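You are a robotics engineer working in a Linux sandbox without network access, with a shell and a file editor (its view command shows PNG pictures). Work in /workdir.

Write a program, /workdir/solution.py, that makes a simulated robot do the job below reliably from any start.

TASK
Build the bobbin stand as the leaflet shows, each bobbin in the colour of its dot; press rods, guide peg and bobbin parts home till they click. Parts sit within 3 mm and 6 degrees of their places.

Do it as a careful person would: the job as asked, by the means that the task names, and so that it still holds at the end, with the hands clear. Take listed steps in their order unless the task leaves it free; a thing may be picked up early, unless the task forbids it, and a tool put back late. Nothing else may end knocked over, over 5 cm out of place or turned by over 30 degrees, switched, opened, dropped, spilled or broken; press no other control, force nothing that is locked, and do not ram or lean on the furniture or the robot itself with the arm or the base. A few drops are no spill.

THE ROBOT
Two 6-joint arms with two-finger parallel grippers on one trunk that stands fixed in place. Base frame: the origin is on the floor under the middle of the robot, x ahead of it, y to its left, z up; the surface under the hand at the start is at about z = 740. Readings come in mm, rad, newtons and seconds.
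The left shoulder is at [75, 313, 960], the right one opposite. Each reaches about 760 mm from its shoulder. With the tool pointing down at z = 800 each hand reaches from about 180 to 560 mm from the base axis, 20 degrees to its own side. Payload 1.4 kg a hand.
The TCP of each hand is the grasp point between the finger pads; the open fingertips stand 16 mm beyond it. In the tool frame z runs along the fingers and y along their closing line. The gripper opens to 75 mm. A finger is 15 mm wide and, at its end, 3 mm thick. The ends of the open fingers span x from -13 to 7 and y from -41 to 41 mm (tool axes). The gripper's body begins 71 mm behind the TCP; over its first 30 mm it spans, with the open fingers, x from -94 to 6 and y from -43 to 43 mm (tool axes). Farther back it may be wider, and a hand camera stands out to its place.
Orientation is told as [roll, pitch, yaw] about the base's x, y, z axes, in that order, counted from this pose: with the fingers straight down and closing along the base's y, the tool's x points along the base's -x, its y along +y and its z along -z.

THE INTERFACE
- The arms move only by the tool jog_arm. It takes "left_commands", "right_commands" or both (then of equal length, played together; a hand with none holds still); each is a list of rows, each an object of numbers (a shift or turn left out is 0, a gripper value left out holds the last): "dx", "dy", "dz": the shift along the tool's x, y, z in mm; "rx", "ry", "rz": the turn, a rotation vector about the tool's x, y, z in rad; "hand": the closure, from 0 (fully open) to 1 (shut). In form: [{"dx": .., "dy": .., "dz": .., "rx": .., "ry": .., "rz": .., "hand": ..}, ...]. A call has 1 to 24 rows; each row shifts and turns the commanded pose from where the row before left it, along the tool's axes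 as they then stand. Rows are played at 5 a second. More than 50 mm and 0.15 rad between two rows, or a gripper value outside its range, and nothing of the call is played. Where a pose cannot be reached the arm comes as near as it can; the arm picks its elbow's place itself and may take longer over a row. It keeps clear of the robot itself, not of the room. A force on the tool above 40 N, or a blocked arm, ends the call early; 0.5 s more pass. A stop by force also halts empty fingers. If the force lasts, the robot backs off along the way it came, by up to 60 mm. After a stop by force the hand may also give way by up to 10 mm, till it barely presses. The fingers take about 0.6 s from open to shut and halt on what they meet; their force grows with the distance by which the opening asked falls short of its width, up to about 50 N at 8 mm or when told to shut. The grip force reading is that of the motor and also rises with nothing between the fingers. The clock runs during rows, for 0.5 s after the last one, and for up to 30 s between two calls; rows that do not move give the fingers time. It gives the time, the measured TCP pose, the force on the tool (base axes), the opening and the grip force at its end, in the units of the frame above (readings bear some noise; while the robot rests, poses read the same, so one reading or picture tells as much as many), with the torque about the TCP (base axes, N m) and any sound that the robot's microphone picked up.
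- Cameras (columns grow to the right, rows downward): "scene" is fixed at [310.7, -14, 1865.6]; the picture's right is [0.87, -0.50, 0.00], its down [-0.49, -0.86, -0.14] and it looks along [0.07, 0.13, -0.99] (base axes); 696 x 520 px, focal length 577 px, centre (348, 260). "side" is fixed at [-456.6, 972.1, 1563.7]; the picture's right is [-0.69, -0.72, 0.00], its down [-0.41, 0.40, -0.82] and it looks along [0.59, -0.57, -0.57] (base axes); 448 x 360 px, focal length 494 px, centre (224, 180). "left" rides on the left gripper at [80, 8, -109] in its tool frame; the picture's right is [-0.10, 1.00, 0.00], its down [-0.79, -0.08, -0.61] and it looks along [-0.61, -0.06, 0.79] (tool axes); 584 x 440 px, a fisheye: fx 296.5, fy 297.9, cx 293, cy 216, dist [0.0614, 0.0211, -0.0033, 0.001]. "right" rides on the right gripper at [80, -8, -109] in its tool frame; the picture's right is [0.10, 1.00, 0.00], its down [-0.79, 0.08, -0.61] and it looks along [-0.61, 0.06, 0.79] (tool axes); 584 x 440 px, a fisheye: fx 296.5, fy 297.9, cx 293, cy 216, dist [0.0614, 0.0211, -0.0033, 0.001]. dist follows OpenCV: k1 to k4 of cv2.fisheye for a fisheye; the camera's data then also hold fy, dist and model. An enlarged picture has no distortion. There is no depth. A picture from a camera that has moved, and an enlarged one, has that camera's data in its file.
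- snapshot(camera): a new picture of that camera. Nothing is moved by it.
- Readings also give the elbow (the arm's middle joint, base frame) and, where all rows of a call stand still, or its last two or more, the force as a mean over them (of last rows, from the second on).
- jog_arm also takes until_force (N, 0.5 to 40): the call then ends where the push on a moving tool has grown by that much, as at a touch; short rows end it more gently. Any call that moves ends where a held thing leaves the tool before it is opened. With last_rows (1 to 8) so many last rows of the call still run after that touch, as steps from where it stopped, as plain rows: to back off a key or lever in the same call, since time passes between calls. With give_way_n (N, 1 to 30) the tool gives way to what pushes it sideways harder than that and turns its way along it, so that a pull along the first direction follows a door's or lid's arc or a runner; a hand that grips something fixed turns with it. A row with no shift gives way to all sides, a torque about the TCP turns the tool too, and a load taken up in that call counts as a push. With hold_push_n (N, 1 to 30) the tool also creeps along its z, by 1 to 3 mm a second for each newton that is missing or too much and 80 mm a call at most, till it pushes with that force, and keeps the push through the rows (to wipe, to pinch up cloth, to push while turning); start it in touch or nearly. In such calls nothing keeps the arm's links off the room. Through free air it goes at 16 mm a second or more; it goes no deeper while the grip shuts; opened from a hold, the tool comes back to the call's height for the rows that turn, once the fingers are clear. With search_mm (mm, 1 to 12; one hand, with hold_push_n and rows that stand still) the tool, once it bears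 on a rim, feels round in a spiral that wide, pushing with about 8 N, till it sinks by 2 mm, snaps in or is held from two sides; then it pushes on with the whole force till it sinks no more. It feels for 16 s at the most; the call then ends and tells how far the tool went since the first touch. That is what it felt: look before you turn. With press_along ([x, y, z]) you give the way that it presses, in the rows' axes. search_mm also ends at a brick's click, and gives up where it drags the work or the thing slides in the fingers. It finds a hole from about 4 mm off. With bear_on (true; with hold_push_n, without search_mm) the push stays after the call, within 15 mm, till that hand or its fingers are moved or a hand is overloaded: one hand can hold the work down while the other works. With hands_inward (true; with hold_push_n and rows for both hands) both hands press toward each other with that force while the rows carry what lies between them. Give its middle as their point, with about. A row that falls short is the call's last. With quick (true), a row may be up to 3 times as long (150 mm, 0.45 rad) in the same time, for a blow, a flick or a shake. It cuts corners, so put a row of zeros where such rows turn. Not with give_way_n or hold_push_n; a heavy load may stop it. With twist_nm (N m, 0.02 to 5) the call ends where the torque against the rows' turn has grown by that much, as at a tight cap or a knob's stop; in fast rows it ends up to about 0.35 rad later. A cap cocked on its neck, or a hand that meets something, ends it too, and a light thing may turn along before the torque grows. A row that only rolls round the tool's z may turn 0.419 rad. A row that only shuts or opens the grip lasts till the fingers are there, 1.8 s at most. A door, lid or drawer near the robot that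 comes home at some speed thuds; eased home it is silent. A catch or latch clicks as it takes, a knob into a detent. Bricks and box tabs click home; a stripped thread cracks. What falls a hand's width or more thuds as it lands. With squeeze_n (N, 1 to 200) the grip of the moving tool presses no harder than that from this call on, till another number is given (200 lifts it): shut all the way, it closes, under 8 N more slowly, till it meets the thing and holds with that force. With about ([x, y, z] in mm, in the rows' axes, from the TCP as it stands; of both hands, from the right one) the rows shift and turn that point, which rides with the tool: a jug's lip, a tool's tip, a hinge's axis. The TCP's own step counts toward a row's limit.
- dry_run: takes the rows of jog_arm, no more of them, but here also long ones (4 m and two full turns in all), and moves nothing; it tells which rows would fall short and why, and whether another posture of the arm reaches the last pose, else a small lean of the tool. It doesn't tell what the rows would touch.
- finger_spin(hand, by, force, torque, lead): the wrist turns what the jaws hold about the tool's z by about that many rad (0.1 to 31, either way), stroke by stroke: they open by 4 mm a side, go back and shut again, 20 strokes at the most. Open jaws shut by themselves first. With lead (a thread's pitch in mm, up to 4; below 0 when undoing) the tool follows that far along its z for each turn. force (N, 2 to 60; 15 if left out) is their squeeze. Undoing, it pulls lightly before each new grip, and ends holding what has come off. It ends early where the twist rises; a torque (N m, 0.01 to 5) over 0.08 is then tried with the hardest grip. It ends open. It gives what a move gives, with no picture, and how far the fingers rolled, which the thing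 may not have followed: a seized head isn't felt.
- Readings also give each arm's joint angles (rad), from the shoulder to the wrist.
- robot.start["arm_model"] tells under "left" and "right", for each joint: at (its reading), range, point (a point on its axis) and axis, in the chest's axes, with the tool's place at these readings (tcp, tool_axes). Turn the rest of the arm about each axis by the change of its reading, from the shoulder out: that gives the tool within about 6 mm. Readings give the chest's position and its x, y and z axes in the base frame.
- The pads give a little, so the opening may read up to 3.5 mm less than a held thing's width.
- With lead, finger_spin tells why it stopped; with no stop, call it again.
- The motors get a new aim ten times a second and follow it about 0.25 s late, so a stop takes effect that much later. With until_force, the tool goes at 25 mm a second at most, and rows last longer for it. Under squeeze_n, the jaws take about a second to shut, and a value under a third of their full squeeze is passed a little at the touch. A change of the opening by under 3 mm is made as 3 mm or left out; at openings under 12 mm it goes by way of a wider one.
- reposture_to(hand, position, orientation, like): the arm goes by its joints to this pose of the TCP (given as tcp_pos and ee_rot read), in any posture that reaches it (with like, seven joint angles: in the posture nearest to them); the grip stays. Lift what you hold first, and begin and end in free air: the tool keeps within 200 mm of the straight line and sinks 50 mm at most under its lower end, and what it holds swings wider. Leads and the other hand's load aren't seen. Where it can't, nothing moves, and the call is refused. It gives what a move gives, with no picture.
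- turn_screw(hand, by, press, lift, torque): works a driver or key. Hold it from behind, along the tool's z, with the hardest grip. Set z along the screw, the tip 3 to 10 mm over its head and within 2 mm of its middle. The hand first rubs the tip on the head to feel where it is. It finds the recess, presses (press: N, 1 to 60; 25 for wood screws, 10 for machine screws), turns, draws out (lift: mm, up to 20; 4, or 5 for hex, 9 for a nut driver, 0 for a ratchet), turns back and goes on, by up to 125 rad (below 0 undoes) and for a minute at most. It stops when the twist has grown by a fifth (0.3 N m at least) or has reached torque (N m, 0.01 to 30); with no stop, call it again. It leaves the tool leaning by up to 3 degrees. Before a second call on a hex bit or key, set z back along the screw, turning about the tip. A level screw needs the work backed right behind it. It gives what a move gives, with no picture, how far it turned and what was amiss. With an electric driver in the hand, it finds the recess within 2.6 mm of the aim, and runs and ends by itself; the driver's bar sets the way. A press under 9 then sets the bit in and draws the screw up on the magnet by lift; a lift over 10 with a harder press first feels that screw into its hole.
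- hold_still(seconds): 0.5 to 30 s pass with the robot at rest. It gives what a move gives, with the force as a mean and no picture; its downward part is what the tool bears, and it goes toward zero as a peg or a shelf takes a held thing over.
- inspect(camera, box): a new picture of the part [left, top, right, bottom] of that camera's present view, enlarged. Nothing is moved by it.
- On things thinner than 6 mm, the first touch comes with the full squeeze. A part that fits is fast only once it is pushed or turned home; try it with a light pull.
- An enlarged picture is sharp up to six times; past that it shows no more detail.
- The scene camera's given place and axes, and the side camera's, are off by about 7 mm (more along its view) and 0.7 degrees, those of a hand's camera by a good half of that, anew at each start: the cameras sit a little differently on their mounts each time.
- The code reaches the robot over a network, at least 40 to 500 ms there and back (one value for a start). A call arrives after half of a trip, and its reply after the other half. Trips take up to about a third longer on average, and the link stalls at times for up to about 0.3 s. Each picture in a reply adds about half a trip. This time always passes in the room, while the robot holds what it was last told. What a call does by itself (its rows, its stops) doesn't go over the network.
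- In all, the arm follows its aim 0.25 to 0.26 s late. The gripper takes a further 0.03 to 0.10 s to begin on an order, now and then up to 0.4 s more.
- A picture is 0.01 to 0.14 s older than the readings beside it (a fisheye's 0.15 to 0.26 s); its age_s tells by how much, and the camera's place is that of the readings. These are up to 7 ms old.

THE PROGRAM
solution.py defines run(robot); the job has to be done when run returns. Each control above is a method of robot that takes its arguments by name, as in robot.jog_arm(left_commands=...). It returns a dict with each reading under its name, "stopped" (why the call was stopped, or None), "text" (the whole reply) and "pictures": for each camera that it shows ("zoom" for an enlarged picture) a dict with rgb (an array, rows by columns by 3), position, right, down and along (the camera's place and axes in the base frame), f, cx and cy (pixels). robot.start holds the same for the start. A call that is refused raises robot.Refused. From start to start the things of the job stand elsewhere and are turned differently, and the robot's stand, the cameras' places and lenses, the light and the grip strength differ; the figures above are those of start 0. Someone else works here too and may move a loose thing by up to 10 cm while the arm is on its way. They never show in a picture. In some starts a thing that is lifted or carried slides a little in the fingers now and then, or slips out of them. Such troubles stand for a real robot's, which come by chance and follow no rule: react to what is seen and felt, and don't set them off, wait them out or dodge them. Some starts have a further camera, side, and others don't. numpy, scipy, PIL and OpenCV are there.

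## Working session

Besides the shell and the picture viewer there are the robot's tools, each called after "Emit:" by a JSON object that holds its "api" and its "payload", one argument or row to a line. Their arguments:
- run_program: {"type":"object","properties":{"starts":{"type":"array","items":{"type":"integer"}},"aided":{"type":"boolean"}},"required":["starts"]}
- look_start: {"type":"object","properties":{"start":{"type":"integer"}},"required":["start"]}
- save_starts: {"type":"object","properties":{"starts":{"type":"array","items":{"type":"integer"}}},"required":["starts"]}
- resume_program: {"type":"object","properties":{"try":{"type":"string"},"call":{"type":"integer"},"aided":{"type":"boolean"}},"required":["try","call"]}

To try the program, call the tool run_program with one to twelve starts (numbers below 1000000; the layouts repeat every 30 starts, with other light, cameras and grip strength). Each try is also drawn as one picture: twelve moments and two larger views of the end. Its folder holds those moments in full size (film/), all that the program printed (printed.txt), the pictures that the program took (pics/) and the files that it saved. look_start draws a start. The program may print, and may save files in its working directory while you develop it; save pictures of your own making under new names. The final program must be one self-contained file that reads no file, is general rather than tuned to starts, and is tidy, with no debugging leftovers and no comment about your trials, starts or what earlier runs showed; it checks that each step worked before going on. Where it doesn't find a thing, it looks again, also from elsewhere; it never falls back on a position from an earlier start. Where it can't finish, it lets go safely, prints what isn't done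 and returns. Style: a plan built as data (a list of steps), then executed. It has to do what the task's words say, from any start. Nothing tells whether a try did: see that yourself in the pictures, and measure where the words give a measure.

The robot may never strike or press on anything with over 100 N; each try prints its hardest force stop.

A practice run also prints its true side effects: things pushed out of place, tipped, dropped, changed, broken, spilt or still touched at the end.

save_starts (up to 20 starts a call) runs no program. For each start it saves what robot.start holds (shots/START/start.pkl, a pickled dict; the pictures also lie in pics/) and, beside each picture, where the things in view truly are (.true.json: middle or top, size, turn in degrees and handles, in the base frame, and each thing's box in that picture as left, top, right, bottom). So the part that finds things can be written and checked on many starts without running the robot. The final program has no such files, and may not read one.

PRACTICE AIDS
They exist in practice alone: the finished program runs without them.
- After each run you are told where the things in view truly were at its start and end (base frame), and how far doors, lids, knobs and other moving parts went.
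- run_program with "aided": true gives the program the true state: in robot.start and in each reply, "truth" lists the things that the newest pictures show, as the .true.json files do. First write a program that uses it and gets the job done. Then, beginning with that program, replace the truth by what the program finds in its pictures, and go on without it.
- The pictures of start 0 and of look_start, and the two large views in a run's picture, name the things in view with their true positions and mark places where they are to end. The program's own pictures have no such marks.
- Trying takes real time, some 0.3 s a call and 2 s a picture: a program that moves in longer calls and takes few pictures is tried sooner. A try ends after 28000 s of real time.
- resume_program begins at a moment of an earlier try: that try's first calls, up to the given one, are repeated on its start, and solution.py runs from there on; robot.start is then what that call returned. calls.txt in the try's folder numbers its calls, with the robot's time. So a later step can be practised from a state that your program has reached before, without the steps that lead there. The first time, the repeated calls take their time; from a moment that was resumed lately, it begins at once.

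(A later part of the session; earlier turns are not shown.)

```bash
cd /workdir && cat src/j_hands.py
```

```text
# --------------------------------------------------- taking and fitting parts

PECKS = np.r_[[(0, 0), (0, 0)], ring(1.1, n=3), ring(2.0, n=4)]
STAR = np.r_[[(0, 0)], ring(1, n=6)[[0, 3, 1, 4, 2, 5]], [(0, 0)]] @ np.eye(2, 3)
STROKE, TURNING_HEIGHT, LIGHT_PUSH = 0.52, 5.0, 2.0
ALONG_PADS = np.array([1, 0, 1, 0, 1, 0])


class Hand:
    """What an arm does with a part."""

    def __init__(self, bench, arm):
        self.bench, self.arm = bench, arm

    def where(self):
        """The held part's pose by the arm's readings."""
        return self.arm.tool @ self.arm.load.pose

    def take(self, part, move, rise):
        arm, bench = self.arm, self.bench
        part.pose, hold = move.pick.tool @ move.grasp.pose, inv(move.grasp.pose)
        bench.set_fingers(arm, move.pick.opening)
        bench.make_room(arm, move.pick.tool, shift(0, 0, rise) @ move.pick.tool)
        ready = move.pick.tool @ shift(0, 0, -BACK_OFF)
        bench.travel(arm, ready)
        self.make_sure(part, hold)
        try:
            self.approach(part, hold)
            arm.open(0)
            trace("grip", arm.width, arm.force)  #dev
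            if not -5 < arm.width - move.grasp.width < 3:
                raise Trouble(f"the grip on the {part} is {arm.width:.0f} mm wide")
        except Trouble:
            part.lost = True
            arm.open(move.pick.opening)
            arm.straight(ready, step=8)
            raise
        off_hold = untwist(inv(arm.tool) @ part.pose @ hold) * ALONG_PADS
        arm.held, arm.load = part, Load(part.shape, twist(off_hold) @ move.grasp.pose)
        check(arm.straight(shift(0, 0, rise) @ arm.tool, step=5))
        self.feel()

    def make_sure(self, part, hold):
        """Checks from nearby that a part and those around it lie as they did when the hold was planned."""
        planned = part.pose
        match = self.bench.relocate(self.arm, part)
        if norm(untwist(inv(planned) @ part.pose)[3:]) > 0.12 or leeway(self.arm.model.rough(part.pose @ hold)) < 0.03:
            part.lost = match < 0.6
            raise Trouble(f"the {part} lies otherwise than it seemed")

    def approach(self, part, hold):
        """Brings the open fingers around a part, looking again as they get nearer."""
        arm = self.arm
        arm.settle(part.pose @ hold @ shift(0, 0, -24), 2.0)
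        self.bench.sharpen(arm, part, 2, 3)
        arm.settle(part.pose @ hold @ shift(0, 0, -9), 1.3)
        arm.settle(part.pose @ hold, 1.0, tries=4)

    def feel(self):
        """Finds how the held part sits in the fingers."""
        self.check_grip()
        best = self.inspect(self.where())
        if best.match < 0.5 or evidence(best) < 22:
            best = max(best, self.inspect(self.grope()), key=evidence)
        if evidence(best) > 22:
            self.arm.load = Load(best.shape, inv(self.arm.tool) @ best.pose)

    def probe(self, at, mm, turn):
        """A body for the held part, which may have slid and pivoted between the pads."""
        latitude = spread((mm, 0.7, mm), (1.5, turn, 1.5), self.arm.tool[:3, :3])
        return Body(self.arm.load.shape, at, latitude, apply(inv(at), self.arm.tool[:3, 3]))

    def inspect(self, at):
        """The held part as an enlarged picture shows it near the pose at."""
        view, probes = self.arm.look(apply(at, self.arm.load.shape.corners)), []
        for wide in (1, 3):
            probes.append(self.probe(at, 2 * wide, 4 * wide))
            align([view], probes[-1:], reaches=(16 + 8 * wide, 8, 3, 2), search=True)
            trace("feel", probes[-1].match, probes[-1].seen, deg(untwist(inv(self.arm.tool) @ probes[-1].pose @ inv(self.arm.load.pose))))  #dev
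            if probes[-1].match > 0.65:
                break
        best = slid([view], self.arm.held.kind, max(probes, key=lambda probe: probe.match - 0.08 * probes.index(probe)), at)
        show("feel", [view], [best])  #dev
        return best

    def grope(self):
        """The likeliest pose of a held part that has shifted far between the pads."""
        arm, view = self.arm, self.arm.look()
        shifts = itertools.product((-14, 0, 14), (-14, 0, 14), degrees(-45, 46, 15))
        probes = [self.probe(arm.tool @ shift(x, 0, z) @ hinged(10, EY * turn) @ arm.load.pose, 5, 6) for x, z, turn in shifts]
        for probe in probes:
            align([view], [probe], reaches=(18, 5, 2), search=True)
        trace("grope", np.sort([evidence(p) for p in probes])[::-1][:6].round(), deg(untwist(inv(arm.tool) @ max(probes, key=evidence).pose @ inv(arm.load.pose))))  #dev
        return max(probes, key=evidence).pose

    def check_grip(self):
        if self.arm.width < 3:
            raise Trouble(f"the {self.arm.held} has slipped from the fingers")

    def set_down(self, tool, opening, rise):
        """Lets go of the held part at a pose of the tool."""
        arm, part = self.arm, self.arm.held
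        self.bench.make_room(arm, tool)
        self.bench.travel(arm, shift(0, 0, rise) @ tool)
        self.check_grip()
        arm.straight(shift(0, 0, -2.5) @ tool, step=4, rest=1)
        part.pose, part.lost, part.views = tool @ arm.load.pose, part.overturned, []
        self.release(opening)

    def release(self, opening):
        arm = self.arm
        arm.open(opening)
        arm.held = arm.load = None
        check(arm.straight(arm.tool @ shift(0, 0, -12), step=4))
        check(arm.straight(arm.tool @ shift(0, 0, 12 - BACK_OFF), step=12))


class Guide:
    """Leads a held part down onto its seat. Heights count from the seat."""

    def __init__(self, hand, step, planned):
        self.hand, self.bench, self.arm, self.part = hand, hand.bench, hand.arm, hand.arm.held
        self.step, self.planned, self.gates = step, planned, [gate - step.seat[2] for gate in step.gates]
        self.foot = UP * self.part.kind.height * (planned[2, 2] < 0)
        self.feet = self.foot + np.outer((-88, 88) if self.part.kind is RAIL_KIND else (0,), EX)
        self.seat, self.clicks, self.way, self.force = apply(planned, self.foot), self.arm.rig.clicks, 0, 0
        self.part.pose = planned

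    @property
    def clicked(self):
        return self.arm.rig.clicks > self.clicks

    def goal(self, height, aside=(0, 0)):
        turn = self.planned[:3, :3]
        if self.part.kind is not RAIL_KIND:
            turn = swing(self.part.pose[:3, 2], self.planned[:3, 2]) @ self.part.pose[:3, :3]
        return pose(turn, self.seat + (*aside, height) - turn @ self.foot)

    def tool(self, height, aside=(0, 0)):
        return self.goal(height, aside) @ inv(self.arm.load.pose)

    def offset(self):
        """Where the foot is, counted from the seat."""
        return apply(self.hand.where(), self.foot) - self.seat

    def height(self):
        return self.offset()[2]

    def passes(self, height):
        """The poses that the tool will pass or aim at from a height on."""
        arm, home = self.arm, self.tool(0)
        strained = arm.model.strained(arm.posture(home), apply(arm.load.pose, self.foot), -0.8 * self.step.force * UP)
        way_down = [self.tool(h) for h in np.linspace(height, 0, int(height / 45) + 2)]
        return [*way_down, arm.model.tool(strained), home @ shift(0, 0, -BACK_OFF)]

    def hover(self):
        top = self.tool(self.gates[0] + HOVER)
        self.bench.make_room(self.arm, *self.passes(self.gates[0] + HOVER))
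        self.bench.travel(self.arm, top)
        self.hand.feel()

    def watch(self, height):
        """Has the other hand look at where the foot comes to a height."""
        across = 12 * unit(self.arm.tool[:3, 0] * (1, 1, 0))
        mouths = apply(self.goal(height), self.feet)
        points = np.array([mouth + side * across + up * UP for mouth in mouths for side in (-1, 1) for up in (2, 12, 24)])
        self.bench.watch(self.arm.other, points, self.passes(height + 4))

    def look(self, height):
        """Measures with both hands' cameras where the part is in the fingers and over the stand."""
        arm = self.arm
        for again in (False, True):
            if again:
                self.hand.feel()
            self.hand.check_grip()
            focus = np.r_[apply(self.hand.where(), self.part.shape.corners), apply(self.goal(height - 20), self.feet)]
            probe = self.bench.measure(self.part, self.hand.where(), focus)
            if probe.match > 0.45:
                break
        else:
            raise Trouble(f"the {self.part} is not to be seen in the fingers")
        trace("  in hand", deg(untwist(inv(arm.tool) @ probe.pose @ inv(arm.load.pose))))  #dev
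        self.part.pose, arm.load = probe.pose, Load(probe.shape, inv(arm.tool) @ probe.pose)
        trace("  offset", apply(probe.pose, self.feet) - apply(self.planned, self.feet), np.degrees(probe.pose[:2, 2]))  #dev

    def sink(self, height):
        """Goes down to a height, looking again whenever the part meets with resistance."""
        for _ in range(5):
            if self.height() < height + 4 or not self.arm.straight(self.tool(height), step=12, until_force=12)["stopped"]:
                return
            self.look(self.height())
        raise Trouble(f"the {self.part} catches on its way down")

    def thread(self, height):
        """Brings the foot past a rim at a height, pecking round about if it catches."""
        arm = self.arm
        self.watch(height)
        if height + 12 < self.height() < height + HOVER + 10:
            self.look(height)
        self.sink(height + 6)
        for attempt, aside in enumerate(PECKS):
            if attempt % 2 == 0 or attempt == 1:
                self.look(height)
            arm.settle(self.tool(height + 2.5, aside), 1.0 if height == self.gates[0] else 1.8, apply(arm.load.pose, self.feet))
            if self.dip(height, aside):
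                return
            check(arm.straight(self.tool(height + 5, self.offset()[:2]), self.tool(height + 5, aside), step=4))
        raise Trouble(f"the {self.part} does not go in")

    def astray(self):
        return norm(self.offset()[:2]) > 7.5

    def dip(self, rim, aside):
        """Tries to get the foot past a rim, gently at first and then with a growing push; tells whether it did."""
        for depth in (4, 8):
            check(self.arm.straight(self.tool(rim - depth, aside), step=1.5))
            trace("  dip", rim - depth, self.height(), self.arm.force)  #dev
            if self.height() > rim - 1.5:
                break
        if self.height() > rim - 5:
            for force, sway in ((1.5, 2), (5, 2), (8, 2.5)):
                if self.height() > rim - 5 and not self.clicked and not self.astray():
                    self.bear(force, sway, aside)
            self.ease()
        return self.height() < rim - 4 and not self.astray() or self.clicked

    def bear(self, force, sway=0.0, aside=None):
        """Pushes the foot straight down, and sways it to all sides meanwhile (both in N)."""
        arm, offset = self.arm, self.offset()
        tool, foot = self.tool(offset[2], offset[:2] if aside is None else aside), apply(arm.load.pose, self.foot)
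        if force > self.force and norm(offset[:2]) > 12:
            raise Trouble(f"the {self.part} is not over its place")
        if force > self.force and self.bench.room_to_press(arm, tool, foot, force) < 0:
            raise Trouble(f"there is no room to press the {self.part}")
        self.force = force
        check(arm.push(tool, foot, *((sway * STAR if sway else np.zeros((1, 3))) - force * UP)))
        trace("  bear", force, sway, self.offset(), arm.force, self.clicked)  #dev

    def ease(self):
        while self.force > LIGHT_PUSH:
            self.bear(max(self.force - 8, LIGHT_PUSH))

    def press(self, sway, probing):
        """Pushes the part home with a growing force and eases off again; when probing, only if it stands proud at first."""
        check(self.arm.straight(self.tool(max(self.height() - 12, 0)), step=3, rest=1))
        for force in range(4, self.step.force + 1, 4):
            if self.clicked or force == 8 and probing and self.height() < 2.2:
                break
            self.bear(force, sway * (force <= 8))
        self.ease()

    def about(self, turn):
        return shift(*self.seat) @ flat(0, 0, 0, turn) @ shift(*-self.seat)

    def free_turn(self, way):
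        """How far the hand can go round the seat one way."""
        clutter, model = self.bench.clutter(), self.arm.model
        for turn in np.linspace(0, 2 * STROKE, 9):
            tools = [self.about(way * (turn + STROKE / 4)) @ self.tool(height) for height in (0, TURNING_HEIGHT)]
            if any(leeway(model.rough(T)) < 0.08 or clutter.slack(model, T, self.arm.width + 14, enough=2) < 1 for T in tools):
                break
        return turn

    def orbit(self, turn, height):
        self.part.pose = self.about(turn) @ self.part.pose
        check(self.arm.straight(self.tool(height), step=6))

    def turn_on(self):
        """Raises the part a little and turns it on, from a new grip farther back if the hand has no room."""
        arm, rooms = self.arm, {way: self.free_turn(way) for way in (1, -1)}
        way = self.way = self.way or max(rooms, key=rooms.get)
        back = min(rooms[-way], STROKE) * (rooms[way] < 0.45 * STROKE)
        ahead = min(back + rooms[way], STROKE)
        trace("  turn on", rooms[1], rooms[-1], way, back, ahead)  #dev
        self.bench.make_room(arm, *(self.about(way * turn) @ self.tool(0) for turn in np.linspace(-back, max(ahead - back, 0), 5)))
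        if back:
            arm.open(arm.width + 14)
            try:
                self.orbit(-way * back, self.height())
                arm.settle(self.tool(0), 1.5)
            finally:
                arm.open(0)
            self.hand.feel()
        check(arm.straight(self.tool(TURNING_HEIGHT), step=3))
        self.orbit(way * ahead, TURNING_HEIGHT)
        self.watch(0)
        self.look(0)

    def lead(self):
        """Threads the part and presses it home. A keyed part that sinks in without a click is turned till its key takes."""
        jams, turns, proud = 0, 0, False
        for attempt in itertools.count():
            for gate in self.gates:
                if self.height() > gate - 2.5:
                    self.thread(gate)
            if self.height() > 20:
                self.watch(0)
                self.sink(12)
                self.look(0)
            self.press(sway=1.5 * proud * jams, probing=self.step.keyed and not proud)
            if self.clicked:
                return
            self.look(0)
            proud = self.height() > 1.5
            jams += proud
            if jams == 3:
                break
            if proud:
                continue
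            if self.step.keyed and turns < 6:
                turns += 1
                self.turn_on()
            elif attempt or not self.step.clicks:
                return
        if self.height() > 2:
            raise Trouble(f"the {self.part} does not go home")

    def verify(self):
        """Checks by sight that a part which has been let go sits on its seat."""
        part, home = self.part, self.part.pose
        probe = self.bench.measure(part, home, apply(home, part.shape.corners))
        miss = norm(apply(probe.pose, self.feet) - apply(home, self.feet), axis=1).max()
        trace("verify", str(part), probe.match, miss, np.degrees(angle(probe.pose[:3, 2], home[:3, 2])))  #dev
        if probe.match < 0.4 or miss > 2.6 or angle(probe.pose[:3, 2], home[:3, 2]) > 0.09:
            part.pose, part.lost = probe.pose, probe.match < 0.4
            raise Trouble(f"the {part} does not sit in its place")

    def break_off(self):
        """Lifts a part that is barely in clear of the stand; one that is threaded is lowered and let go."""
        arm, top = self.arm, self.gates[0]
        if norm(self.offset()[:2]) > 15 or self.height() > top + 12:
            return
        deep = self.height() < top - 9 and not self.astray()
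        with contextlib.suppress(Trouble):
            arm.straight(arm.tool, step=5)
            arm.straight(shift(0, 0, (0 if deep else top + 15) - self.height()) @ arm.tool, step=5, until_force=8 if deep else 15)
        if self.height() < top - 2:
            self.part.pose, self.part.lost, self.part.views = self.hand.where(), self.height() > 12, []
            self.hand.release(arm.width + 14)
```

```bash
cd /workdir && cat src/k_job.py src/hh_lies.py
```

```text
# ------------------------------------------------------------------- the job

# A step seats one part: seat is the place of its foot on the plank, gates are the heights of the
# rims that the foot has to pass on its way down, and force (N) is the most that it is pressed with.
# A keyed part clicks only when it is turned the right way.
Step = namedtuple("Step", "kind colour seat gates force clicks keyed", defaults=(32, True, False))
PLAN = [
    Step(PEG_KIND, None, PEG_HOLE - 13 * UP, [0]),
    *(Step(ROD_KIND, None, hole - 18 * UP, [0]) for hole in ROD_HOLES),
    *(Step(WHORL_KIND, colour, hole, [ROD_TOP], force=8, clicks=False) for colour, hole in zip(COLOURS, ROD_HOLES)),
    *(Step(CORE_KIND, colour, hole + 18 * UP, [ROD_TOP, 28]) for colour, hole in zip(COLOURS, ROD_HOLES)),
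    *(Step(END_KIND, colour, hole + 78 * UP, [ROD_TOP, 88], keyed=True) for colour, hole in zip(COLOURS, ROD_HOLES)),
    Step(RAIL_KIND, None, ROD_HOLES[1] + 118 * UP, [ROD_TOP], force=10, clicks=False),
]
Errand = namedtuple("Errand", "step part move")
MOVES_PER_STEP, PATIENCE = 14, 9000


def suits(part, step):
    return part.kind is step.kind and part.colour == step.colour


class Job:
    """Works through the plan, one errand of a hand at a time."""

    def __init__(self, robot):
        self.bench = Bench(Rig(robot), [Part(step.kind, step.colour) for step in PLAN])
        self.todo, self.unclicked, self.errand, self.stance, self.setbacks = list(PLAN), [], None, None, 0

    def seat(self, step):
        return Spot(self.bench.plank.pose @ shift(*step.seat), step.gates[0] - step.seat[2] + HOVER, step.force)

    def prepare(self):
        """Finds the plank, lets each arm learn its errors on it, and takes stock of the trays."""
        bench = self.bench
        persist(bench.find_plank)
        bench.find_leaflet()
        for arm in bench.arms:
            persist(bench.calibrate, arm)
            persist(bench.survey, arm)

    def work(self):
        moves = 0
        while self.todo:
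            if moves == MOVES_PER_STEP or self.bench.rig.time > PATIENCE:
                raise Trouble("too many attempts have failed")
            left = len(self.todo)
            try:
                self.advance()
            except Trouble as trouble:
                print(f"Trying again: {trouble}.")
                trace("TROUBLE", trouble)  #dev
                persist(self.recover)
            moves = moves + 1 if len(self.todo) == left else 0

    def advance(self):
        """Takes a part unless one is in hand, and brings it to its seat or to a resting place."""
        self.stance = None
        self.bench.find_plank()
        if not self.errand:
            errand = step, part, move = self.choose()
            trace("===", str(part), move.arm.name, move.score, tilt_of(move.pick.tool), tilt_of(move.place.tool), "seat" if move.target.force else "rest", self.bench.rig.reply["time"])  #dev
            self.errand, self.stance, self.setbacks = errand, move.pick, 0
            Hand(self.bench, move.arm).take(part, move, 0 if self.threaded(part.pose, step) else part.kind.lift)
            checkpoint(self)  #dev
        step, part, move = self.errand
        hand, target = Hand(self.bench, move.arm), self.seat(step) if move.target.force else move.target
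        if self.threaded(hand.where(), step):
            self.fit(hand, step, move.pick._replace(tool=move.arm.tool))
        else:
            place = self.stance = self.place_for(move, target)
            if not place or self.setbacks > 2:
                self.put_aside(hand)
            elif target.force:
                self.fit(hand, step, place)
            else:
                hand.set_down(place.tool, place.opening, part.kind.lift)
        self.errand = None
        checkpoint(self)  #dev

    def choose(self):
        """The next errand: a part on its way to a seat of the present stage, or one that is in the way of it."""
        bench, kind = self.bench, self.todo[0].kind
        side = next(SIDES[name] for name, tray in TRAYS.items() if kind in tray.kinds)
        stage = sorted((s for s in self.todo if s.kind is kind), key=lambda s: -norm(self.seat(s).pose[:3, 3] - column(side)))
        for part in bench.loose():
            if part.kind is kind and part.lost:
                seats = [self.seat(s).pose for s in stage if suits(part, s)]
                seats = [seat for seat in seats if norm(seat[:2, 3] - part.whereabouts) < 60]
                bench.hunt(part, [Part(kind, part.colour, shift(0, 0, up) @ seat) for seat in seats for up in (0, 9)])
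        pairs = [(step, part) for step in stage for part in bench.loose() if suits(part, step)]
        pairs.sort(key=lambda pair: not self.threaded(pair[1].pose, pair[0]))
        for step, part in pairs:
            if kind is CORE_KIND and not part.oriented and not self.threaded(part.pose, step):
                bench.orient(part)
            planner = bench.planner(part)
            if self.threaded(part.pose, step):
                picks = planner.stances(Spot(part.pose, 14, step.force))
                move = planner.move(picks, picks, self.seat(step))
            elif part.overturned:
                move = planner.to_rest(planner.stances(part.spot), bench.rests(part))
            else:
                move = planner.first_move(planner.stances(part.spot), self.seat(step), bench.rests(part))
            if move:
                return Errand(step, part, move)
        for _, part in pairs:
            for blocker in bench.blockers(part):
                step, planner = next(s for s in self.todo if suits(blocker, s)), bench.planner(blocker)
                move = planner.by_rest(planner.stances(blocker.spot), self.seat(step), bench.rests(blocker, part))
                if move:
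                    return Errand(step, blocker, move)
        pairs[0][1].lost = True
        raise Trouble(f"there is no way to take the {pairs[0][1]}")

    def threaded(self, at, step):
        """Whether a part with the pose at already stands on the axis of a step's seat."""
        ends = apply(inv(self.seat(step).pose) @ at, [(0, 0, 0), 2 * step.kind.middle])
        return norm(ends[:, :2], axis=1).max() < 9 and ends[:, 2].min() < step.gates[0] - step.seat[2] - 2

    def place_for(self, move, target):
        """The planned stance at the target, or a new one after a setback, if the part has slid or if the target has moved."""
        arm = move.arm
        changes = untwist(inv(move.grasp.pose) @ arm.load.pose), untwist(inv(move.target.pose) @ target.pose)
        if not self.setbacks and all(norm(change[:3]) < 4 and norm(change[3:]) < 0.1 for change in changes):
            return move.place._replace(tool=move.place.tool @ move.grasp.pose @ inv(arm.load.pose))
        return self.bench.planner(arm.held, holder=arm).stances(target).get(0)

    def guide(self, hand, step, near):
        """A guide to that pose of the held part on its seat which is most like a given one."""
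        return Guide(hand, step, min(self.seat(step).pose @ step.kind.turns, key=lambda T: norm(T[:3, :3] - near[:3, :3])))

    def fit(self, hand, step, place):
        """Seats the part in a hand, lets go of it and checks that it sits right."""
        part, guide = hand.arm.held, self.guide(hand, step, place.tool @ hand.arm.load.pose)
        try:
            if not self.threaded(hand.where(), step):
                guide.hover()
            guide.lead()
        finally:
            if guide.clicked:
                self.tick_off(step, part, guide.goal(0))
        part.pose, part.views = guide.goal(0), []
        hand.release(place.opening)
        if not guide.clicked:
            guide.verify()
            self.tick_off(step, part, part.pose)
            self.unclicked += [part] * step.clicks
        print("seated", part, guide.clicked, round(self.bench.rig.time))  #dev

    def tick_off(self, step, part, at):
        part.pose, part.seated = at, True
        self.todo = [other for other in self.todo if other is not step]

    def put_aside(self, hand):
        """Sets a held part down on a free spot, or lets it go as close above one as the hand can get."""
        arm, part = hand.arm, hand.arm.held
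        planner = self.bench.planner(part, holder=arm)
        for up, lies in itertools.product((0, 10, 25, 50, 90), (None, poised(part.kind, hand.where()[:3, :3], [3]))):
            for rest in self.bench.rests(part, lies=lies):
                place = planner.stances(rest._replace(pose=shift(0, 0, up) @ rest.pose)).get(0)
                if place:
                    hand.set_down(place.tool, place.opening, part.kind.lift)
                    part.pose, part.lost = rest.pose, True
                    return
        raise Trouble(f"there is no place to set the {part} down")

    def recover(self):
        """Notes which stance did not work, and frees the hand from a part that has slipped out or is on the stand."""
        self.setbacks += 1
        if self.stance:
            self.bench.flops.append(self.stance.tool)
        if not self.errand:
            return
        step, part, move = self.errand
        arm, hand = move.arm, Hand(self.bench, move.arm)
        with contextlib.suppress(Trouble):
            self.bench.park(arm.other)
        if arm.held and part.seated:
            arm.straight(arm.tool, step=5)
            hand.release(arm.width + 14)
        elif arm.held and arm.width < 3:
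            part.near, part.pose, part.lost = hand.where()[:2, 3], None, True
            hand.release(20)
        elif arm.held:
            self.guide(hand, step, hand.where()).break_off()
        if not arm.held:
            self.errand = None

    def stand_clear(self):
        """Sets down whatever is still held and takes both hands away."""
        for arm in self.bench.arms:
            with contextlib.suppress(Trouble):
                if arm.held:
                    persist(self.put_aside, Hand(self.bench, arm))
        for arm in self.bench.arms:
            with contextlib.suppress(Trouble):
                persist(self.bench.park, arm)
            if not arm.held:
                arm.open(75)


def persist(action, *arguments):
    """Does something, trying up to three times."""
    for tries_left in (2, 1, 0):
        try:
            return action(*arguments)
        except Trouble as trouble:
            trace("TROUBLE", trouble)  #dev
            if not tries_left:
                raise
            print(f"Trying again: {trouble}.")


def run(robot):
    job = Job(robot)
    try:
        job.prepare()
        checkpoint(job)  #dev
        job.work()
    except Trouble as trouble:
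        print(f"Giving up: {trouble}.")
    job.stand_clear()
    for step in job.todo:
        print(f"Not done: the {Part(step.kind, step.colour)} is not fitted.")
    for part in job.unclicked:
        print(f"Not done: the {part} is in its place but has not clicked.")
    if not job.todo and not job.unclicked:
        print("The bobbin stand is built.")


# ------------------------------------------------------ how loose parts rest

Lie = namedtuple("Lie", "pose yaws template")
ON_SIDE = pose(rot(EY * np.pi / 2))
HUB, DISC_FACE, AROUND_DISC = ring(8.5, n=8), ring(24), ring(37)
LIES = {
    WHORL_KIND: [Lie(np.eye(4), [0], [(None, 762, DISC_FACE, 1), (None, 762, AROUND_DISC, -0.8), ("white", 774, HUB, -0.7)])],
    END_KIND: [Lie(np.eye(4), [0], [(None, 762, DISC_FACE, 0.75), (None, 762, AROUND_DISC, -0.8), ("white", 774, HUB, 0.35)])],
    CORE_KIND: [Lie(np.eye(4), [0], [(None, 805, ring(12.5), 1), (None, 805, ring(26), -1)]),
                Lie(shift(-35, 0, 16.5) @ ON_SIDE, degrees(0, 180, 7.5),
                    [(None, 762, np.r_[patch(22, 11, 5, 3), patch(31, 6, 2, 2)], 1), (None, 762, border(41, 23, 6, 3), -1)])],
    PEG_KIND: [Lie(shift(-30, 0, 9) @ ON_SIDE, degrees(0, 360, 10),
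                   [("ivory", 756, np.r_[patch(4, 5, 2, 2, (-11, 0)), patch(3, 5, 2, 2, (23, 0)), patch(6, 2, 3, 2, (6, 0))], 1),
                    ("ivory", 756, border(31, 15, 7, 2, (5, 0)), -1)])],
    RAIL_KIND: [Lie(np.eye(4), degrees(0, 180, 2), [("beech", 762, patch(101, 7, 14, 2), 1), ("beech", 762, patch(95, 20, 10, 2), -0.6),
                                                    ("beech", 762, patch(113, 5, 2, 2), -0.4)])],
    ROD_KIND: [Lie(shift(-74, 0, 4) @ ON_SIDE, degrees(0, 180, 2), [("steel", 748, patch(70, 1.5, 14, 2), 1),
                                                                    ("steel", 748, border(84, 12, 10, 1), -1)])]}


def raised(lie, up):
    return Lie(shift(0, 0, up) @ lie.pose, lie.yaws, [(what, height + up, *rest) for what, height, *rest in lie.template])


# How a part may also come to lie after a fall: a disc on its rim, the peg on an end, a long part across other things.
ON_RIM = Lie(shift(-DISC_MIDDLE, 0, 30) @ ON_SIDE, degrees(0, 180, 10), [(None, 774, patch(1, 22, 2, 7), 1), (None, 774, border(27, 40, 4, 4), -1)])
ON_END = Lie(np.eye(4), [0], [("ivory", 792, ring(5), 1), ("ivory", 792, ring(19), -1)])
ODD_LIES = {WHORL_KIND: [ON_RIM], END_KIND: [ON_RIM], PEG_KIND: [ON_END], CORE_KIND: [],
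            ROD_KIND: [raised(*LIES[ROD_KIND], 26)], RAIL_KIND: [raised(*LIES[RAIL_KIND], up) for up in (13, 26)]}

# Other ways in which a part may lie when, from above, it seems to lie in the first one.
TUMBLED = [hinged(DISC_MIDDLE, (x, y, 0)) @ hinged(DISC_MIDDLE, EX * flip) for flip in (0, np.pi) for x, y in [(0, 0), *ring(0.45, n=6)]]
VARIANTS = {
    WHORL_KIND: TUMBLED, END_KIND: TUMBLED, CORE_KIND: [np.eye(4)],
    RAIL_KIND: [shift(along, 0, 0) @ roll for along in (0, -13, 13, -26, 26) for roll in ROLLS],
    PEG_KIND: [shift(0, 0, along) @ hinged(37, EX * flip) for along in (0, -12, 12) for flip in (0, np.pi)],
    ROD_KIND: [np.eye(4), *(hinged(74 + 74 * np.sign(pitch), EY * pitch) for pitch in (-0.3, -0.18, -0.07, 0.07, 0.18, 0.3))]}


def poised(kind, turn, heights):
    """Ways to hold a part with any turn, its lowest point at some heights over the table."""
    at = pose(turn) @ shift(*-kind.middle)
    return [Lie(shift(0, 0, up - apply(at, kind.shape.corners)[:, 2].min()) @ at, degrees(0, 360, 40), None) for up in heights]


def righting(kind, at):
    """Ways to let go of an overturned part, leaning so far that it tips over the right way; failing that, a disc is only moved."""
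    if kind is RAIL_KIND:
        return poised(kind, rot(EX * (angle(at[:3, 2], UP) - 1.0)), (4, 8, 14, 22))
    return poised(kind, rot(EY * np.radians(72)), (2, 10, 18, 26, 34)) + [poised(kind, rot(EY * np.pi), [0])[0]._replace(yaws=[0])]
```

```bash
cd /workdir && cat src/g_find.py
```

```text
# ------------------------------------------------------------ finding things

COLOURS = ("orange", "teal", "purple")
CELL = 2.0
FIELD = np.array([[100.0, -650.0], [900.0, 820.0]])


def ramp(value, low, high):
    return np.clip((value - low) / (high - low), 0, 1)


def tones(view):
    """Logarithmic redness, blueness and brightness of each pixel."""
    r, g, b = np.log(cv2.GaussianBlur(view.rgb, (0, 0), 0.6) + 8).transpose(2, 0, 1)
    return np.dstack([r - g, b - g, np.max([r, g, b], 0)])


def mat_tone(view):
    """The tones of the green table mat, which serve as this picture's white balance."""
    x, y = np.meshgrid(np.arange(260, 620, 5.0), np.arange(-400, 650, 5.0))
    pixels = view.project(np.stack([x, y, 0 * x + TABLE], -1))
    seen = view.sample(tones(view), pixels[view.shows(pixels)])
    seen = seen[seen[:, 2] > np.percentile(seen[:, 2], 70) - 0.6]
    return np.median(seen[np.argsort(seen[:, 0] + seen[:, 1])[:len(seen) // 3 + 1]], 0)


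def materials(view):
    """For each material, how much each pixel looks like it (0 to 1)."""
    red, blue, bright = np.float32(tones(view) - view.mat).transpose(2, 0, 1)
    on_mat = (np.hypot(red, blue) < 0.03) & (np.abs(bright) < 0.5)
    bright = bright - np.median(np.r_[bright[on_mat], np.zeros(3000, np.float32)])
    burnt = ramp(view.rgb, 238, 252).transpose(2, 0, 1)
    hot, yellow = red + 0.3 * burnt[0] - 0.1 * burnt[1], 0.1 * burnt[1] - blue
    grey = np.maximum(ramp(np.hypot(red - 0.09, blue - 0.05), 0.24, 0.14), burnt.min(0))
    wide, narrow = (cv2.getStructuringElement(cv2.MORPH_ELLIPSE, (n, n)) for n in (29, 13))
    streak = cv2.morphologyEx(bright, cv2.MORPH_CLOSE, narrow) - cv2.morphologyEx(bright, cv2.MORPH_OPEN, narrow)
    return {"orange": ramp(hot, 0.28, 0.42) * ramp(blue, -0.05, -0.18),
            "teal": ramp(red, -0.15, -0.35),
            "purple": ramp(blue, 0.18, 0.35) * ramp(red, 0.1, 0.25),
            "beech": ramp(hot + yellow, 0.12, 0.3) * ramp(yellow, 0.02, 0.12) * ramp(red, 0.55, 0.4) * ramp(bright, -0.3, 0.1),
            "walnut": ramp(red, 0.08, 0.2) * ramp(np.abs(blue + 0.05), 0.3, 0.2),
            "white": grey * ramp(bright, 0.1, 0.6),
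            "ivory": grey * ramp(bright, 0.0, 0.3) * ramp(cv2.morphologyEx(bright, cv2.MORPH_TOPHAT, wide), 0.08, 0.25),
            "steel": grey * np.maximum(ramp(streak, 0.08, 0.25), ramp(red, 0.1, 0.16)),
            "lit": ramp(bright, -0.75, -0.55)}


def unhidden(view, bodies):
    """A mask of the pixels that none of the bodies covers."""
    mask = np.ones(view.rgb.shape[:2], np.float32)
    for body in bodies:
        for _, corners in body.shape.pieces:
            corners = apply(body.pose, corners)
            if apply(inv(view.camera), corners)[:, 2].min() > 10:
                cv2.fillConvexPoly(mask, cv2.convexHull(view.project(corners).astype(np.int32)), 0)
    return mask


class Survey:
    """Maps of the table from above, one for each material and height, merged from several views.

    relief tells how much higher than elsewhere things lie at some spots.
    """

    def __init__(self, views, covers=(), relief=lambda spots: 0.0):
        self.views, self.sources, self.maps = views, [], {}
        for view in views:
            looks = materials(view)
            looks["lit"] *= unhidden(view, (*view.hands, *covers))
            self.sources.append((view, looks))
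        self.grid = np.stack(np.meshgrid(*(np.arange(*span, CELL) for span in FIELD.T), indexing="ij"), -1)
        self.relief = relief(self.grid) + np.zeros(self.grid.shape[:2])

    def map(self, material, height):
        if (material, height) not in self.maps:
            points = np.dstack([self.grid, self.relief + height])
            total, weight = 0.0, 0.02
            for view, looks in self.sources:
                pixels, rays = view.project(points), points - view.camera[:3, 3]
                lit, value = view.sample(np.dstack([looks["lit"], looks[material]]), pixels).transpose(2, 0, 1)
                distance = norm(rays, axis=-1)
                share = lit * view.shows(pixels) * np.minimum(view.focal[0] / distance, 1) * (rays[..., 2] / distance) ** 4
                total, weight = total + share * value, weight + share
            self.maps[material, height] = np.pad(np.float32(total / weight), 150)
        return self.maps[material, height]

    def search(self, template, yaws, region=FIELD, count=3, own=None):
        """The best places (score, x, y, yaw) of a template: rows of material (None: own), height, points, weight."""
        (x0, y0), (x1, y1) = ((np.clip(region, *FIELD) - FIELD[0]) / CELL).astype(int)
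        scores = np.zeros((len(yaws), x1 - x0, y1 - y0), np.float32)
        for score, yaw in zip(scores, yaws):
            for material, height, points, weight in template:
                image = self.map(material or own, height)
                steps = np.rint(points @ rot(UP * yaw)[:2, :2].T / CELL).astype(int) + 150
                score += sum(image[x0 + i:x1 + i, y0 + j:y1 + j] for i, j in steps) * (weight / len(points))
        best, found = scores.max(0), []
        for _ in range(count):
            i, j = np.unravel_index(best.argmax(), best.shape)
            found.append((float(best[i, j]), *self.grid[x0 + i, y0 + j], yaws[scores[:, i, j].argmax()]))
            cv2.circle(best, (int(j), int(i)), 12, -9, -1)
        return found


def ring(radius, at=(0, 0), n=16):
    return circle(0, radius, n)[0][:, :2] + at[:2]


def patch(x, y, nx, ny, at=(0, 0)):
    return np.array(list(itertools.product(np.linspace(-x, x, nx), np.linspace(-y, y, ny)))) + at


def border(x, y, nx, ny, at=(0, 0)):
    return np.r_[patch(x, y, nx, 2, at), patch(x, y, 2, ny + 2, at)[np.arange(2 * ny + 4) % (ny + 2) % (ny + 1) > 0]]


def degrees(*span):
    return np.radians(np.arange(*span))


PLANK_TEMPLATE = [("walnut", PLANK_TOP, border(128, 53, 10, 4), 0.5), ("walnut", PLANK_TOP, border(147, 72, 10, 4), -0.5)]
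PLANK_TEMPLATE += [(colour, PLANK_TOP, ring(radius, dot, 6), weight) for colour, dot in zip(COLOURS, DOTS)
                   for radius, weight in ((4, 0.2), (16, -0.2))]
RIM_TEMPLATE = [("beech", 750.0, border(127.5, 167.5, 14, 16), 1.3), ("beech", 750.0, border(141, 181, 7, 8), -1)]
RACK_TEMPLATE = [("beech", 768.0, patch(86, 8, 12, 2, (0, 120)), 0.4)] + [(*row[:3], row[3] * 0.6) for row in RIM_TEMPLATE]
LEAFLET_TEMPLATE = [("white", TABLE + up * 0.866, patch(0, 200, 1, 12, (up / 2, 0)), weight)
                    for up, weight in ((8, 0.6), (60, 0.4))] + [("white", TABLE, patch(0, 200, 1, 12, (-15, 0)), -1)]


def fit(views, body, covers):
    """Aligns a body with the three views that show it best."""
    counts = [len(visible_edges(view, body, covers)[0]) for view in views]
    best = [copy.copy(views[i]) for i in np.argsort(counts)[::-1][:3]]
    align(best[:1], [body, *covers], reaches=(12, 5), search=True)
    align(best, [body, *covers], [([view], spread(1.0, 0.25)) for view in best[1:]], reaches=(7, 3, 2))
    return body.match


def evidence(body, doubt=0.3):
    """How many more of its edge points an aligned body has found than it might by chance."""
    return body.seen * (body.match - doubt)


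def slid(views, kind, probe, at, covers=()):
    """The probe, or one that has slid along its axis from the pose at if that finds more edges and a greater share of them."""
    ways = [way for way in (kind.axis, -kind.axis) if at[2, :3] @ way < 0.3]
    best, lead = probe, 3
    for way, mm in itertools.product(ways, range(10, int(np.ptp(kind.shape.corners @ kind.axis) / 3) + 3, 6)):
        other = Body(kind.shape, at @ shift(*way * mm), spread(2.2, 2), probe.pivot - way * mm)
        align(views, [other, *covers], reaches=(20, 6, 3, 2), search=True)
        gain = min(evidence(other, 0) - evidence(probe, 0), evidence(other, max(probe.match, 0.38)))
        if gain > lead:
            best, lead = other, gain
    if best is not probe: trace("  slid", probe.match, probe.seen, best.match, best.seen, lead, (inv(probe.pose) @ best.pose)[:3, 3])  #dev
    return best
```

```bash
cd /workdir && cat src/d_model.py src/e_room.py && cat dev/rp.py dev/t74.py dev/xt.py dev/x17.py dev/x16.py
```

```text
# --------------------------------------------------------------- calibration

class ArmModel:
    """Where a tool truly is for given joint readings, learned from looks at the plank.

    The unknowns are the errors of the arm's base and of the hand, the joints' zero errors,
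    their sag under the links' weight, and the play of the first joint.
    """

    SCALE = np.r_[[15] * 3, [0.015] * 3, [3] * 3, [0.01] * 3, [0.025] * 6,
                  [0.0005, 0.001, 0.003, 0.006, 0.002], 0.001]
    USUAL = np.r_[8, 0, 0, 0, -0.012, 0, [0] * 9, 0.03, 0, 0, [0.0005, 0.0007, 0.007, 0.012, 0], -0.0015]
    TYPICAL = np.array([0, 0.5, 1.7, 0.5, 1.57, 0])

    def __init__(self, side, mount):
        self.side, self.mount, self.looks = side, mount, []
        self.adopt(np.zeros(len(self.SCALE)))

    def adopt(self, errors):
        self.errors, self.values = errors, self.USUAL + errors * self.SCALE
        self.base = shift(*column(self.side)) @ twist(self.values[:6]) @ shift(*-column(self.side))
        self.hand, self.sag = twist(self.values[6:12]), np.r_[0, self.values[18:23]]
        self.usual = self.offsets(self.TYPICAL)

    def offsets(self, q, way=0.0):
        return self.values[12:18] + self.sag * weight_torques(self.side, q) + np.r_[self.values[23] * way, np.zeros(5)]

    def tool(self, q, way=0.0):
        return self.base @ forward(self.side, q + self.offsets(q, way)) @ self.hand

    def links(self, q):
        """Points along the axis of the upper arm, and along those of the forearm, the wrist and its motor."""
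        points, axes, _ = chain(self.side, q + self.usual)
        shoulder, elbow, fore, wrist, motor = apply(self.base, np.r_[points, [points[3] + 66 * self.side * axes[4]]])
        lower = np.r_[np.linspace(elbow, fore, 9), np.linspace(fore, wrist, 3)[1:], np.linspace(fore, motor, 4)[1:]]
        return np.linspace(shoulder, elbow, 9), lower

    def rough(self, T):
        """The joint readings for a true pose or a stack of them, with the usual sag."""
        return joints(self.side, inv(self.base) @ T @ inv(self.hand)) - self.usual

    def readings(self, T, way=0.0):
        """The joint readings at which the tool truly has the pose T."""
        q = self.rough(T)
        true = q + self.usual
        for _ in range(3):
            q = true - self.offsets(q, way)
        return q

    def strained(self, q, point, force):
        """The posture to aim at for a point of the tool to exert a force (N) in the posture q."""
        return q + push_torques(self.side, q, point, force) * (1 / STIFFNESS + self.sag)

    def give(self, q, point, force):
        """How far (mm) the aim has to lie beyond the tool to press down with a force; too far, and the robot stops."""
        return norm((forward(self.side, self.strained(q, point, -force * UP)) - forward(self.side, q))[:3, 3])

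    def learn(self, q, way, camera, plank):
        """Adds a look in which the plank, seen from the pose camera, was aligned as the body plank."""
        back = np.kron(np.eye(2), plank.pose[:3, :3].T)
        noise = back @ (plank.covariance + spread(0.4, 0.1)) @ back.T
        self.looks.append((q, way, inv(camera) @ plank.pose, np.linalg.cholesky(np.linalg.inv(noise)).T))

    def misfits(self, plank, errors):
        self.adopt(errors)
        return np.array([weight @ untwist(inv(plank) @ self.tool(q, way) @ self.mount @ seen)
                         for q, way, seen, weight in self.looks])

    def solve(self, plank):
        errors = self.errors
        for _ in range(3):
            misfit = self.misfits(plank, errors)
            trust = np.repeat(1 / np.sqrt(1 + (misfit ** 2).sum(1) / 25), 6)
            slopes = np.array([(self.misfits(plank, errors + 1e-4 * e) - misfit).ravel() * trust / 1e-4
                               for e in np.eye(len(errors))])
            information = slopes @ slopes.T + np.eye(len(errors))
            errors = errors - np.linalg.solve(information, slopes @ (misfit.ravel() * trust) + errors)
        return norm(self.misfits(plank, errors), axis=1)


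# ---------------------------------------------------------------- collisions

LINK_RADIUS = 42.0
BALL = LINK_RADIUS * unit([v for v in itertools.product((-1, 0, 1), repeat=3) if any(v)])
Load = namedtuple("Load", "shape pose")


def fingers(points, width):
    """Points of one finger, on both fingers at an opening."""
    return np.vstack([(points + (0, width / 2, 0)) * (1, sign, 1) for sign in (1, -1)])


def room_around(points, T, links, width, load, enough, least=0.0):
    """The room (mm) between points and an arm with its load, beyond the safety margins; told between least and enough."""
    local = apply(inv(T), points[norm(points - apply(T, (-10, 0, -90)), axis=1) < 150 + enough])
    room = PALM.gap(local, enough + 4) - 4
    local[:, 1] = np.abs(local[:, 1]) - width / 2
    room = FINGER.gap(local, room + 1) - 1
    reach = LINK_RADIUS + 8 + enough
    near = points[((points > links.min(0) - reach) & (points < links.max(0) + reach)).all(1)]
    if room >= least and len(near):
        room = min(room, cdist(near, links).min() - LINK_RADIUS - 8)
    if room >= least and load:
        room = load.shape.gap(apply(inv(T @ load.pose), points), room)
    return room


class Clutter:
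    """All that an arm must not touch: points on things, the floor, the walls, and by a wide berth the other arm."""

    def __init__(self, points, walls, floor, other, berth):
        self.points, self.walls, self.floor, self.other, self.berth = points, walls, floor, other, berth

    def slack(self, model, T, width, load=None, enough=8.0, least=0.0, graze=0.0):
        """The room (mm) left around the arm, told between least and enough.

        The fingertips are taken to be graze mm farther from the floor than they are.
        """
        q = model.rough(T)
        if leeway(q) < -0.1:
            return -100.0
        upper, links = model.links(q)
        tips, palm = apply(T, fingers(FINGER.corners, width)), apply(T, PALM.corners)
        sideways = np.r_[tips[:, 1], palm[:, 1], links[:, 1] - LINK_RADIUS, links[:, 1] + LINK_RADIUS]
        slack = min(enough, tips[:, 2].min() + graze - self.floor, palm[:, 2].min() - self.floor - 4,
                    sideways.min() - self.walls[0], self.walls[1] - sideways.max(),
                    PALM.gap(apply(inv(T), upper), 99) - LINK_RADIUS - 5)
        if load:
            slack = min(slack, apply(T @ load.pose, load.shape.corners)[:, 2].min() - self.floor)
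        for points, berth in ((self.other, self.berth), (self.points, 0)):
            if slack >= least and len(points):
                slack = room_around(points, T, links, width, load, slack + berth, least + berth) - berth
        return slack

    def route(self, model, start, goal, width, load, margin):
        """Postures from start to goal that keep margin mm of slack, or None.

        Branches grow from both ends, mostly upwards and backwards, until two of them can be joined.
        """
        ends = [model.tool(q) for q in (start, goal)]
        spare = [self.slack(model, T, width, load, margin, -50) for T in ends]

        def clear(a, b):
            path = between(model.side, a, b, 12, 0.06)
            for i in sorted(range(len(path)), key=lambda i: i % 5):
                T = model.tool(path[i])
                need = min(margin, *(s - 1 + 0.1 * norm(T[:3, 3] - end[:3, 3]) for s, end in zip(spare, ends)))
                if self.slack(model, T, width, load, margin, need) < need - 1e-6:
                    return False
            return True

        def shortened(path):
            if len(path) == 2:
                return path
            skip = next((i for i in range(len(path) - 1, 1, -1) if clear(path[0], path[i])), 1)
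            return [path[0], *shortened(path[skip:])] if skip < len(path) - 1 else [path[0], path[-1]]

        if clear(start, goal):
            return [start, goal]
        rng, trees = np.random.default_rng(0), ([[start]], [[goal]])
        for turn in range(int(2400 / margin)):
            own, far = trees[turn % 2], trees[1 - turn % 2]
            branch = own[rng.integers(len(own)) * (rng.random() < 0.7)]
            T, size = model.tool(branch[-1]), rng.uniform(0.1, 1)
            away = rng.uniform(0, 200) * UP - rng.uniform(0, 100) * T[:3, 2] + rng.normal(0, min(10 + turn, 70), 3)
            q = model.rough(shift(*size * away) @ T) + size * rng.normal(0, min(turn / 200, 0.25), 6)
            if leeway(q) > 0.05 and clear(branch[-1], q):
                own.append([*branch, q])
                for other in [far[0], *sorted(far[1:], key=lambda other: norm(other[-1] - q))[:1]]:
                    if clear(q, other[-1]):
                        return shortened([*own[-1], *other[::-1]][::-1 if turn % 2 else 1])
        return None


def between(side, a, b, mm, turn):
    """Postures after a up to b, evenly spaced, in steps of the tool under mm and turn."""
    tools = [forward(side, q) for q in np.linspace(a, b, 7)]
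    steps = np.array([untwist(inv(A) @ B) for A, B in zip(tools, tools[1:])])
    count = int(6 * max(norm(steps[:, :3], axis=1).max() / mm, norm(steps[:, 3:], axis=1).max() / turn)) + 1
    return np.linspace(a, b, count + 1)[1:]
# replay helpers: views of recorded pictures with the camera poses that the program believed
exec(open('dev/lib.py').read()); exec(open('dev/trace.py').read()); exec(open('dev/xt.py').read().split('run_=run')[0]); exec(open('dev/pics.py').read())
import json,sys
from PIL import Image
LINE=[]
def trace(*a): LINE.append(a)
SHOWN=[]
def show(tag,views,bodies): SHOWN.append((tag,views,[copy.copy(b) for b in bodies]))
def load(f):
    pic=json.load(open(f[:-4]+'.json')); pic['rgb']=np.array(Image.open(f).convert('RGB')); return pic
def told_mount(name):
    s=1 if name=='left' else -1
    pic=json.load(open(f'start0/pics/000_{name}.json'))
    T=pose(Rotation.from_euler("xyz",{'left':[0.012,0,-0.002],'right':[0.002,0,0.002]}[name]).as_matrix()@FINGERS_DOWN,{'left':[235.8,489.6,968.7],'right':[264.2,-69.0,969.2]}[name])
    return inv(T)@pose(orthogonal(np.array([pic[k] for k in ("right","down","along")]).T),pic['position'])
def calls(folder): return {int(l.split()[0]):l for l in open(f'runs/{folder}/calls.txt') if l[0].isdigit()}
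def start_mount(folder,name):
    pic=json.load(open(f'runs/{folder}/pics/000_{name}.json')); return pic
def view_of(job,folder,f,name,width=None):
    b=job.bench; a=next(a for a in b.arms if a.name==name); pic=load(f)
    cam=pose(orthogonal(np.array([pic[k] for k in ("right","down","along")]).T),pic['position'])
    a.q=joints(a.side,cam@inv(told_mount(name))); a.fix=UNFIXED; a.rebase(np.zeros(6))
    if width is not None: a.width=width
    return View(pic,a.tool@a.model.mount,[x.body() for x in b.arms],a.lens.mat)
def ims(items,out='/tmp/s.png',cols=3):
    sys.path.insert(0,'dev'); from sheet import sheet
    sheet([draw(v,b) for v,b in items],out,cols)
exec(open('dev/rp.py').read())
def hunt_views(folder,call,n,skip=0):
    job=unpickle(folder,call); b=job.bench
    for a in b.arms: a.held=a.load=None; a.width=75
    P=[f for c,t,f in pics(folder) if c>call and 'scene' not in f][skip:]
    name=P[0].split('_')[-1][:-4]; other=next(a for a in b.arms if a.name!=name); other.tool=parking(other)[0]
    return job,b,name,[view_of(job,folder,f,name,75) for f in P[:n]],P[n:]
def cp(folder,text,nth=0):
    L=open(f'runs/{folder}/trace.txt').read().split('\n'); i=[i for i,l in enumerate(L) if text in l][nth]
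    return int([l for l in L[:i] if l.startswith('CHECKPOINT')][-1].split()[1])
CASES={'70':('042_start70','dev drop of the orange end','orange end'),'66':('042_start66','held thing left','guide peg'),'68':('042_start68','dev drop of the purple whorl','purple whorl'),
       '64':('042_start64','held thing left','rail'),'78':('042_start78','dev drop of the rail','rail'),'68r':('042_start68','dev drop of the rail','rail'),'72':('042_start72','dev drop of the rail','rail'),'77':('042_start77','dev drop of the rail','rail')}
out=[]
for key in sys.argv[1:]:
    folder,text,what=CASES[key]; job,b,name,views,rest=hunt_views(folder,cp(folder,text),8); part=next(p for p in b.parts if str(p)==what); part.lost=True
    LINE.clear(); t0=time.process_time(); b.recognise(views,FIELD,[part],[],[part]); print(key,part.lost,round(time.process_time()-t0))
    for l in [l for l in LINE if l[0]=='  guess'][:3]: print('  ',*[round(x,2) if isinstance(x,float) else x for x in l])
    if part.lost: out.append((views[0],[])); continue
    print('   axes',part.pose[:3,0],part.pose[:3,2])
    if what=='rail':
        arm=next(a for a in b.arms if a.name==name); it=iter(rest[:4]); arm.look=lambda pts=None: view_of(job,folder,next(it),name,75); b.side_views=lambda *a: range(2)
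        t0=time.process_time(); b.examine(arm,part); print('  ',LINE[-1][2].round(2),LINE[-1][3:],part.middle,round(time.process_time()-t0)); out+=[(v,SHOWN[-1][2]) for v in SHOWN[-1][1]]
    else:
        v=max(views,key=lambda v:len(visible_edges(v,part,[])[0])); u=v.project(part.middle).astype(int); out.append((v,[Body(part.shape,part.pose,1)]))
ims(out,cols=4)
CALLS=[0]
def tilt_of(T): return round(np.degrees(np.arctan2(-T[2,0],-T[2,2])))
class Counted:
    def __init__(s,r): s.r=r; s.Refused=r.Refused; s.start=dict(r.start)
    def __getattr__(s,k):
        def f(**a):
            CALLS[0]+=1; return getattr(s.r,k)(**a)
        return f
def named_():
    N={k:v for k,v in globals().items() if isinstance(v,(Shape,Kind)) or isinstance(v,type) and v.__module__==Shape.__module__ or v is FIXED or v is UNFIXED}
    N.update({f'PLAN{i}':s for i,s in enumerate(PLAN)}); return N
def checkpoint(job):
    ids={id(v):k for k,v in named_().items()}
    class P(pickle.Pickler):
        def persistent_id(s,o):
            if isinstance(o,Counted): return 'robot'
            if isinstance(o,np.ndarray) and o.size>100000: return 'big'
            return ids.get(id(o))
    with open(f'c{CALLS[0]:04d}.pkl','wb') as f: P(f).dump(job)
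    trace('CHECKPOINT',CALLS[0],'cpu',round(time.process_time()))
def unpickle(folder,call,R=None):
    N=named_(); N.update(robot=R,big=None)
    class U(pickle.Unpickler):
        def persistent_load(s,k): return N[k]
    job=U(open(f'/workdir/runs/{folder}/c{call:04d}.pkl','rb')).load()
    for p in job.bench.parts: p.views=[]
    return job
def restore(robot,folder,call):
    CALLS[0]=call; return unpickle(folder,call,Counted(robot))
run_=run
PATIENCE=4000
def run(robot): run_(Counted(robot))
exec(open('/workdir/dev/x16.py').read())
# deliberate drops
PATIENCE=5000
DROP={}
travel_=Bench.travel
def travel(s,arm,T,make_way=True):
    p=arm.held
    if p is not None and make_way and not p.overturned and p.kind in DROP and norm(T[:2,3]-arm.tool[:2,3])>100:
        DROP[p.kind]-=1
        if DROP[p.kind]==0:
            rng=DROP['rng']; s.make_room(arm,T); path=s.way_to(arm,T,12)
            if path:
                fine=np.vstack([between(arm.side,a,b,10,.03) for a,b in zip(path,path[1:])])
                k=max(int(len(fine)*rng.uniform(.2,.9)),2); arm.follow([arm.q,*fine[:k:4],fine[k]])
                if p.kind in (WHORL_KIND,END_KIND) and rng.random()<.7:
                    for _ in range(40):
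                        G=shift(0,0,rng.uniform(0,40))@arm.tool@pose(rot(rng.normal(0,1,3)))
                        if (G@arm.load.pose)[2,2]<0.05 and leeway(arm.model.rough(G))>.1 and s.clutter(beside=arm.other).slack(arm.model,G,arm.width,arm.load,15)>=15:
                            with contextlib.suppress(Trouble): travel_(s,arm,G)
                            break
                trace('DROP',str(p),(arm.tool@arm.load.pose)[:3,3],(arm.tool@arm.load.pose)[:3,2])
                arm.open(70); arm.open(0)
                raise Trouble(f'dev drop of the {p}')
    return travel_(s,arm,T,make_way)
Bench.travel=travel
def run(robot):
    rng=np.random.default_rng(int(abs(robot.start['left_tcp_pos'][0]*1000+robot.start['right_tcp_pos'][1]*10)))
    DROP.update({'rng':rng,WHORL_KIND:int(rng.integers(1,4)),END_KIND:int(rng.integers(1,4))})
    u=rng.random()
    if u<.45: DROP[ROD_KIND]=int(rng.integers(1,4))
    elif u<.65: DROP[PEG_KIND]=1
    else: DROP[CORE_KIND]=int(rng.integers(1,4))
    if rng.random()<.5: DROP[RAIL_KIND]=1
    run_(Counted(robot))
```

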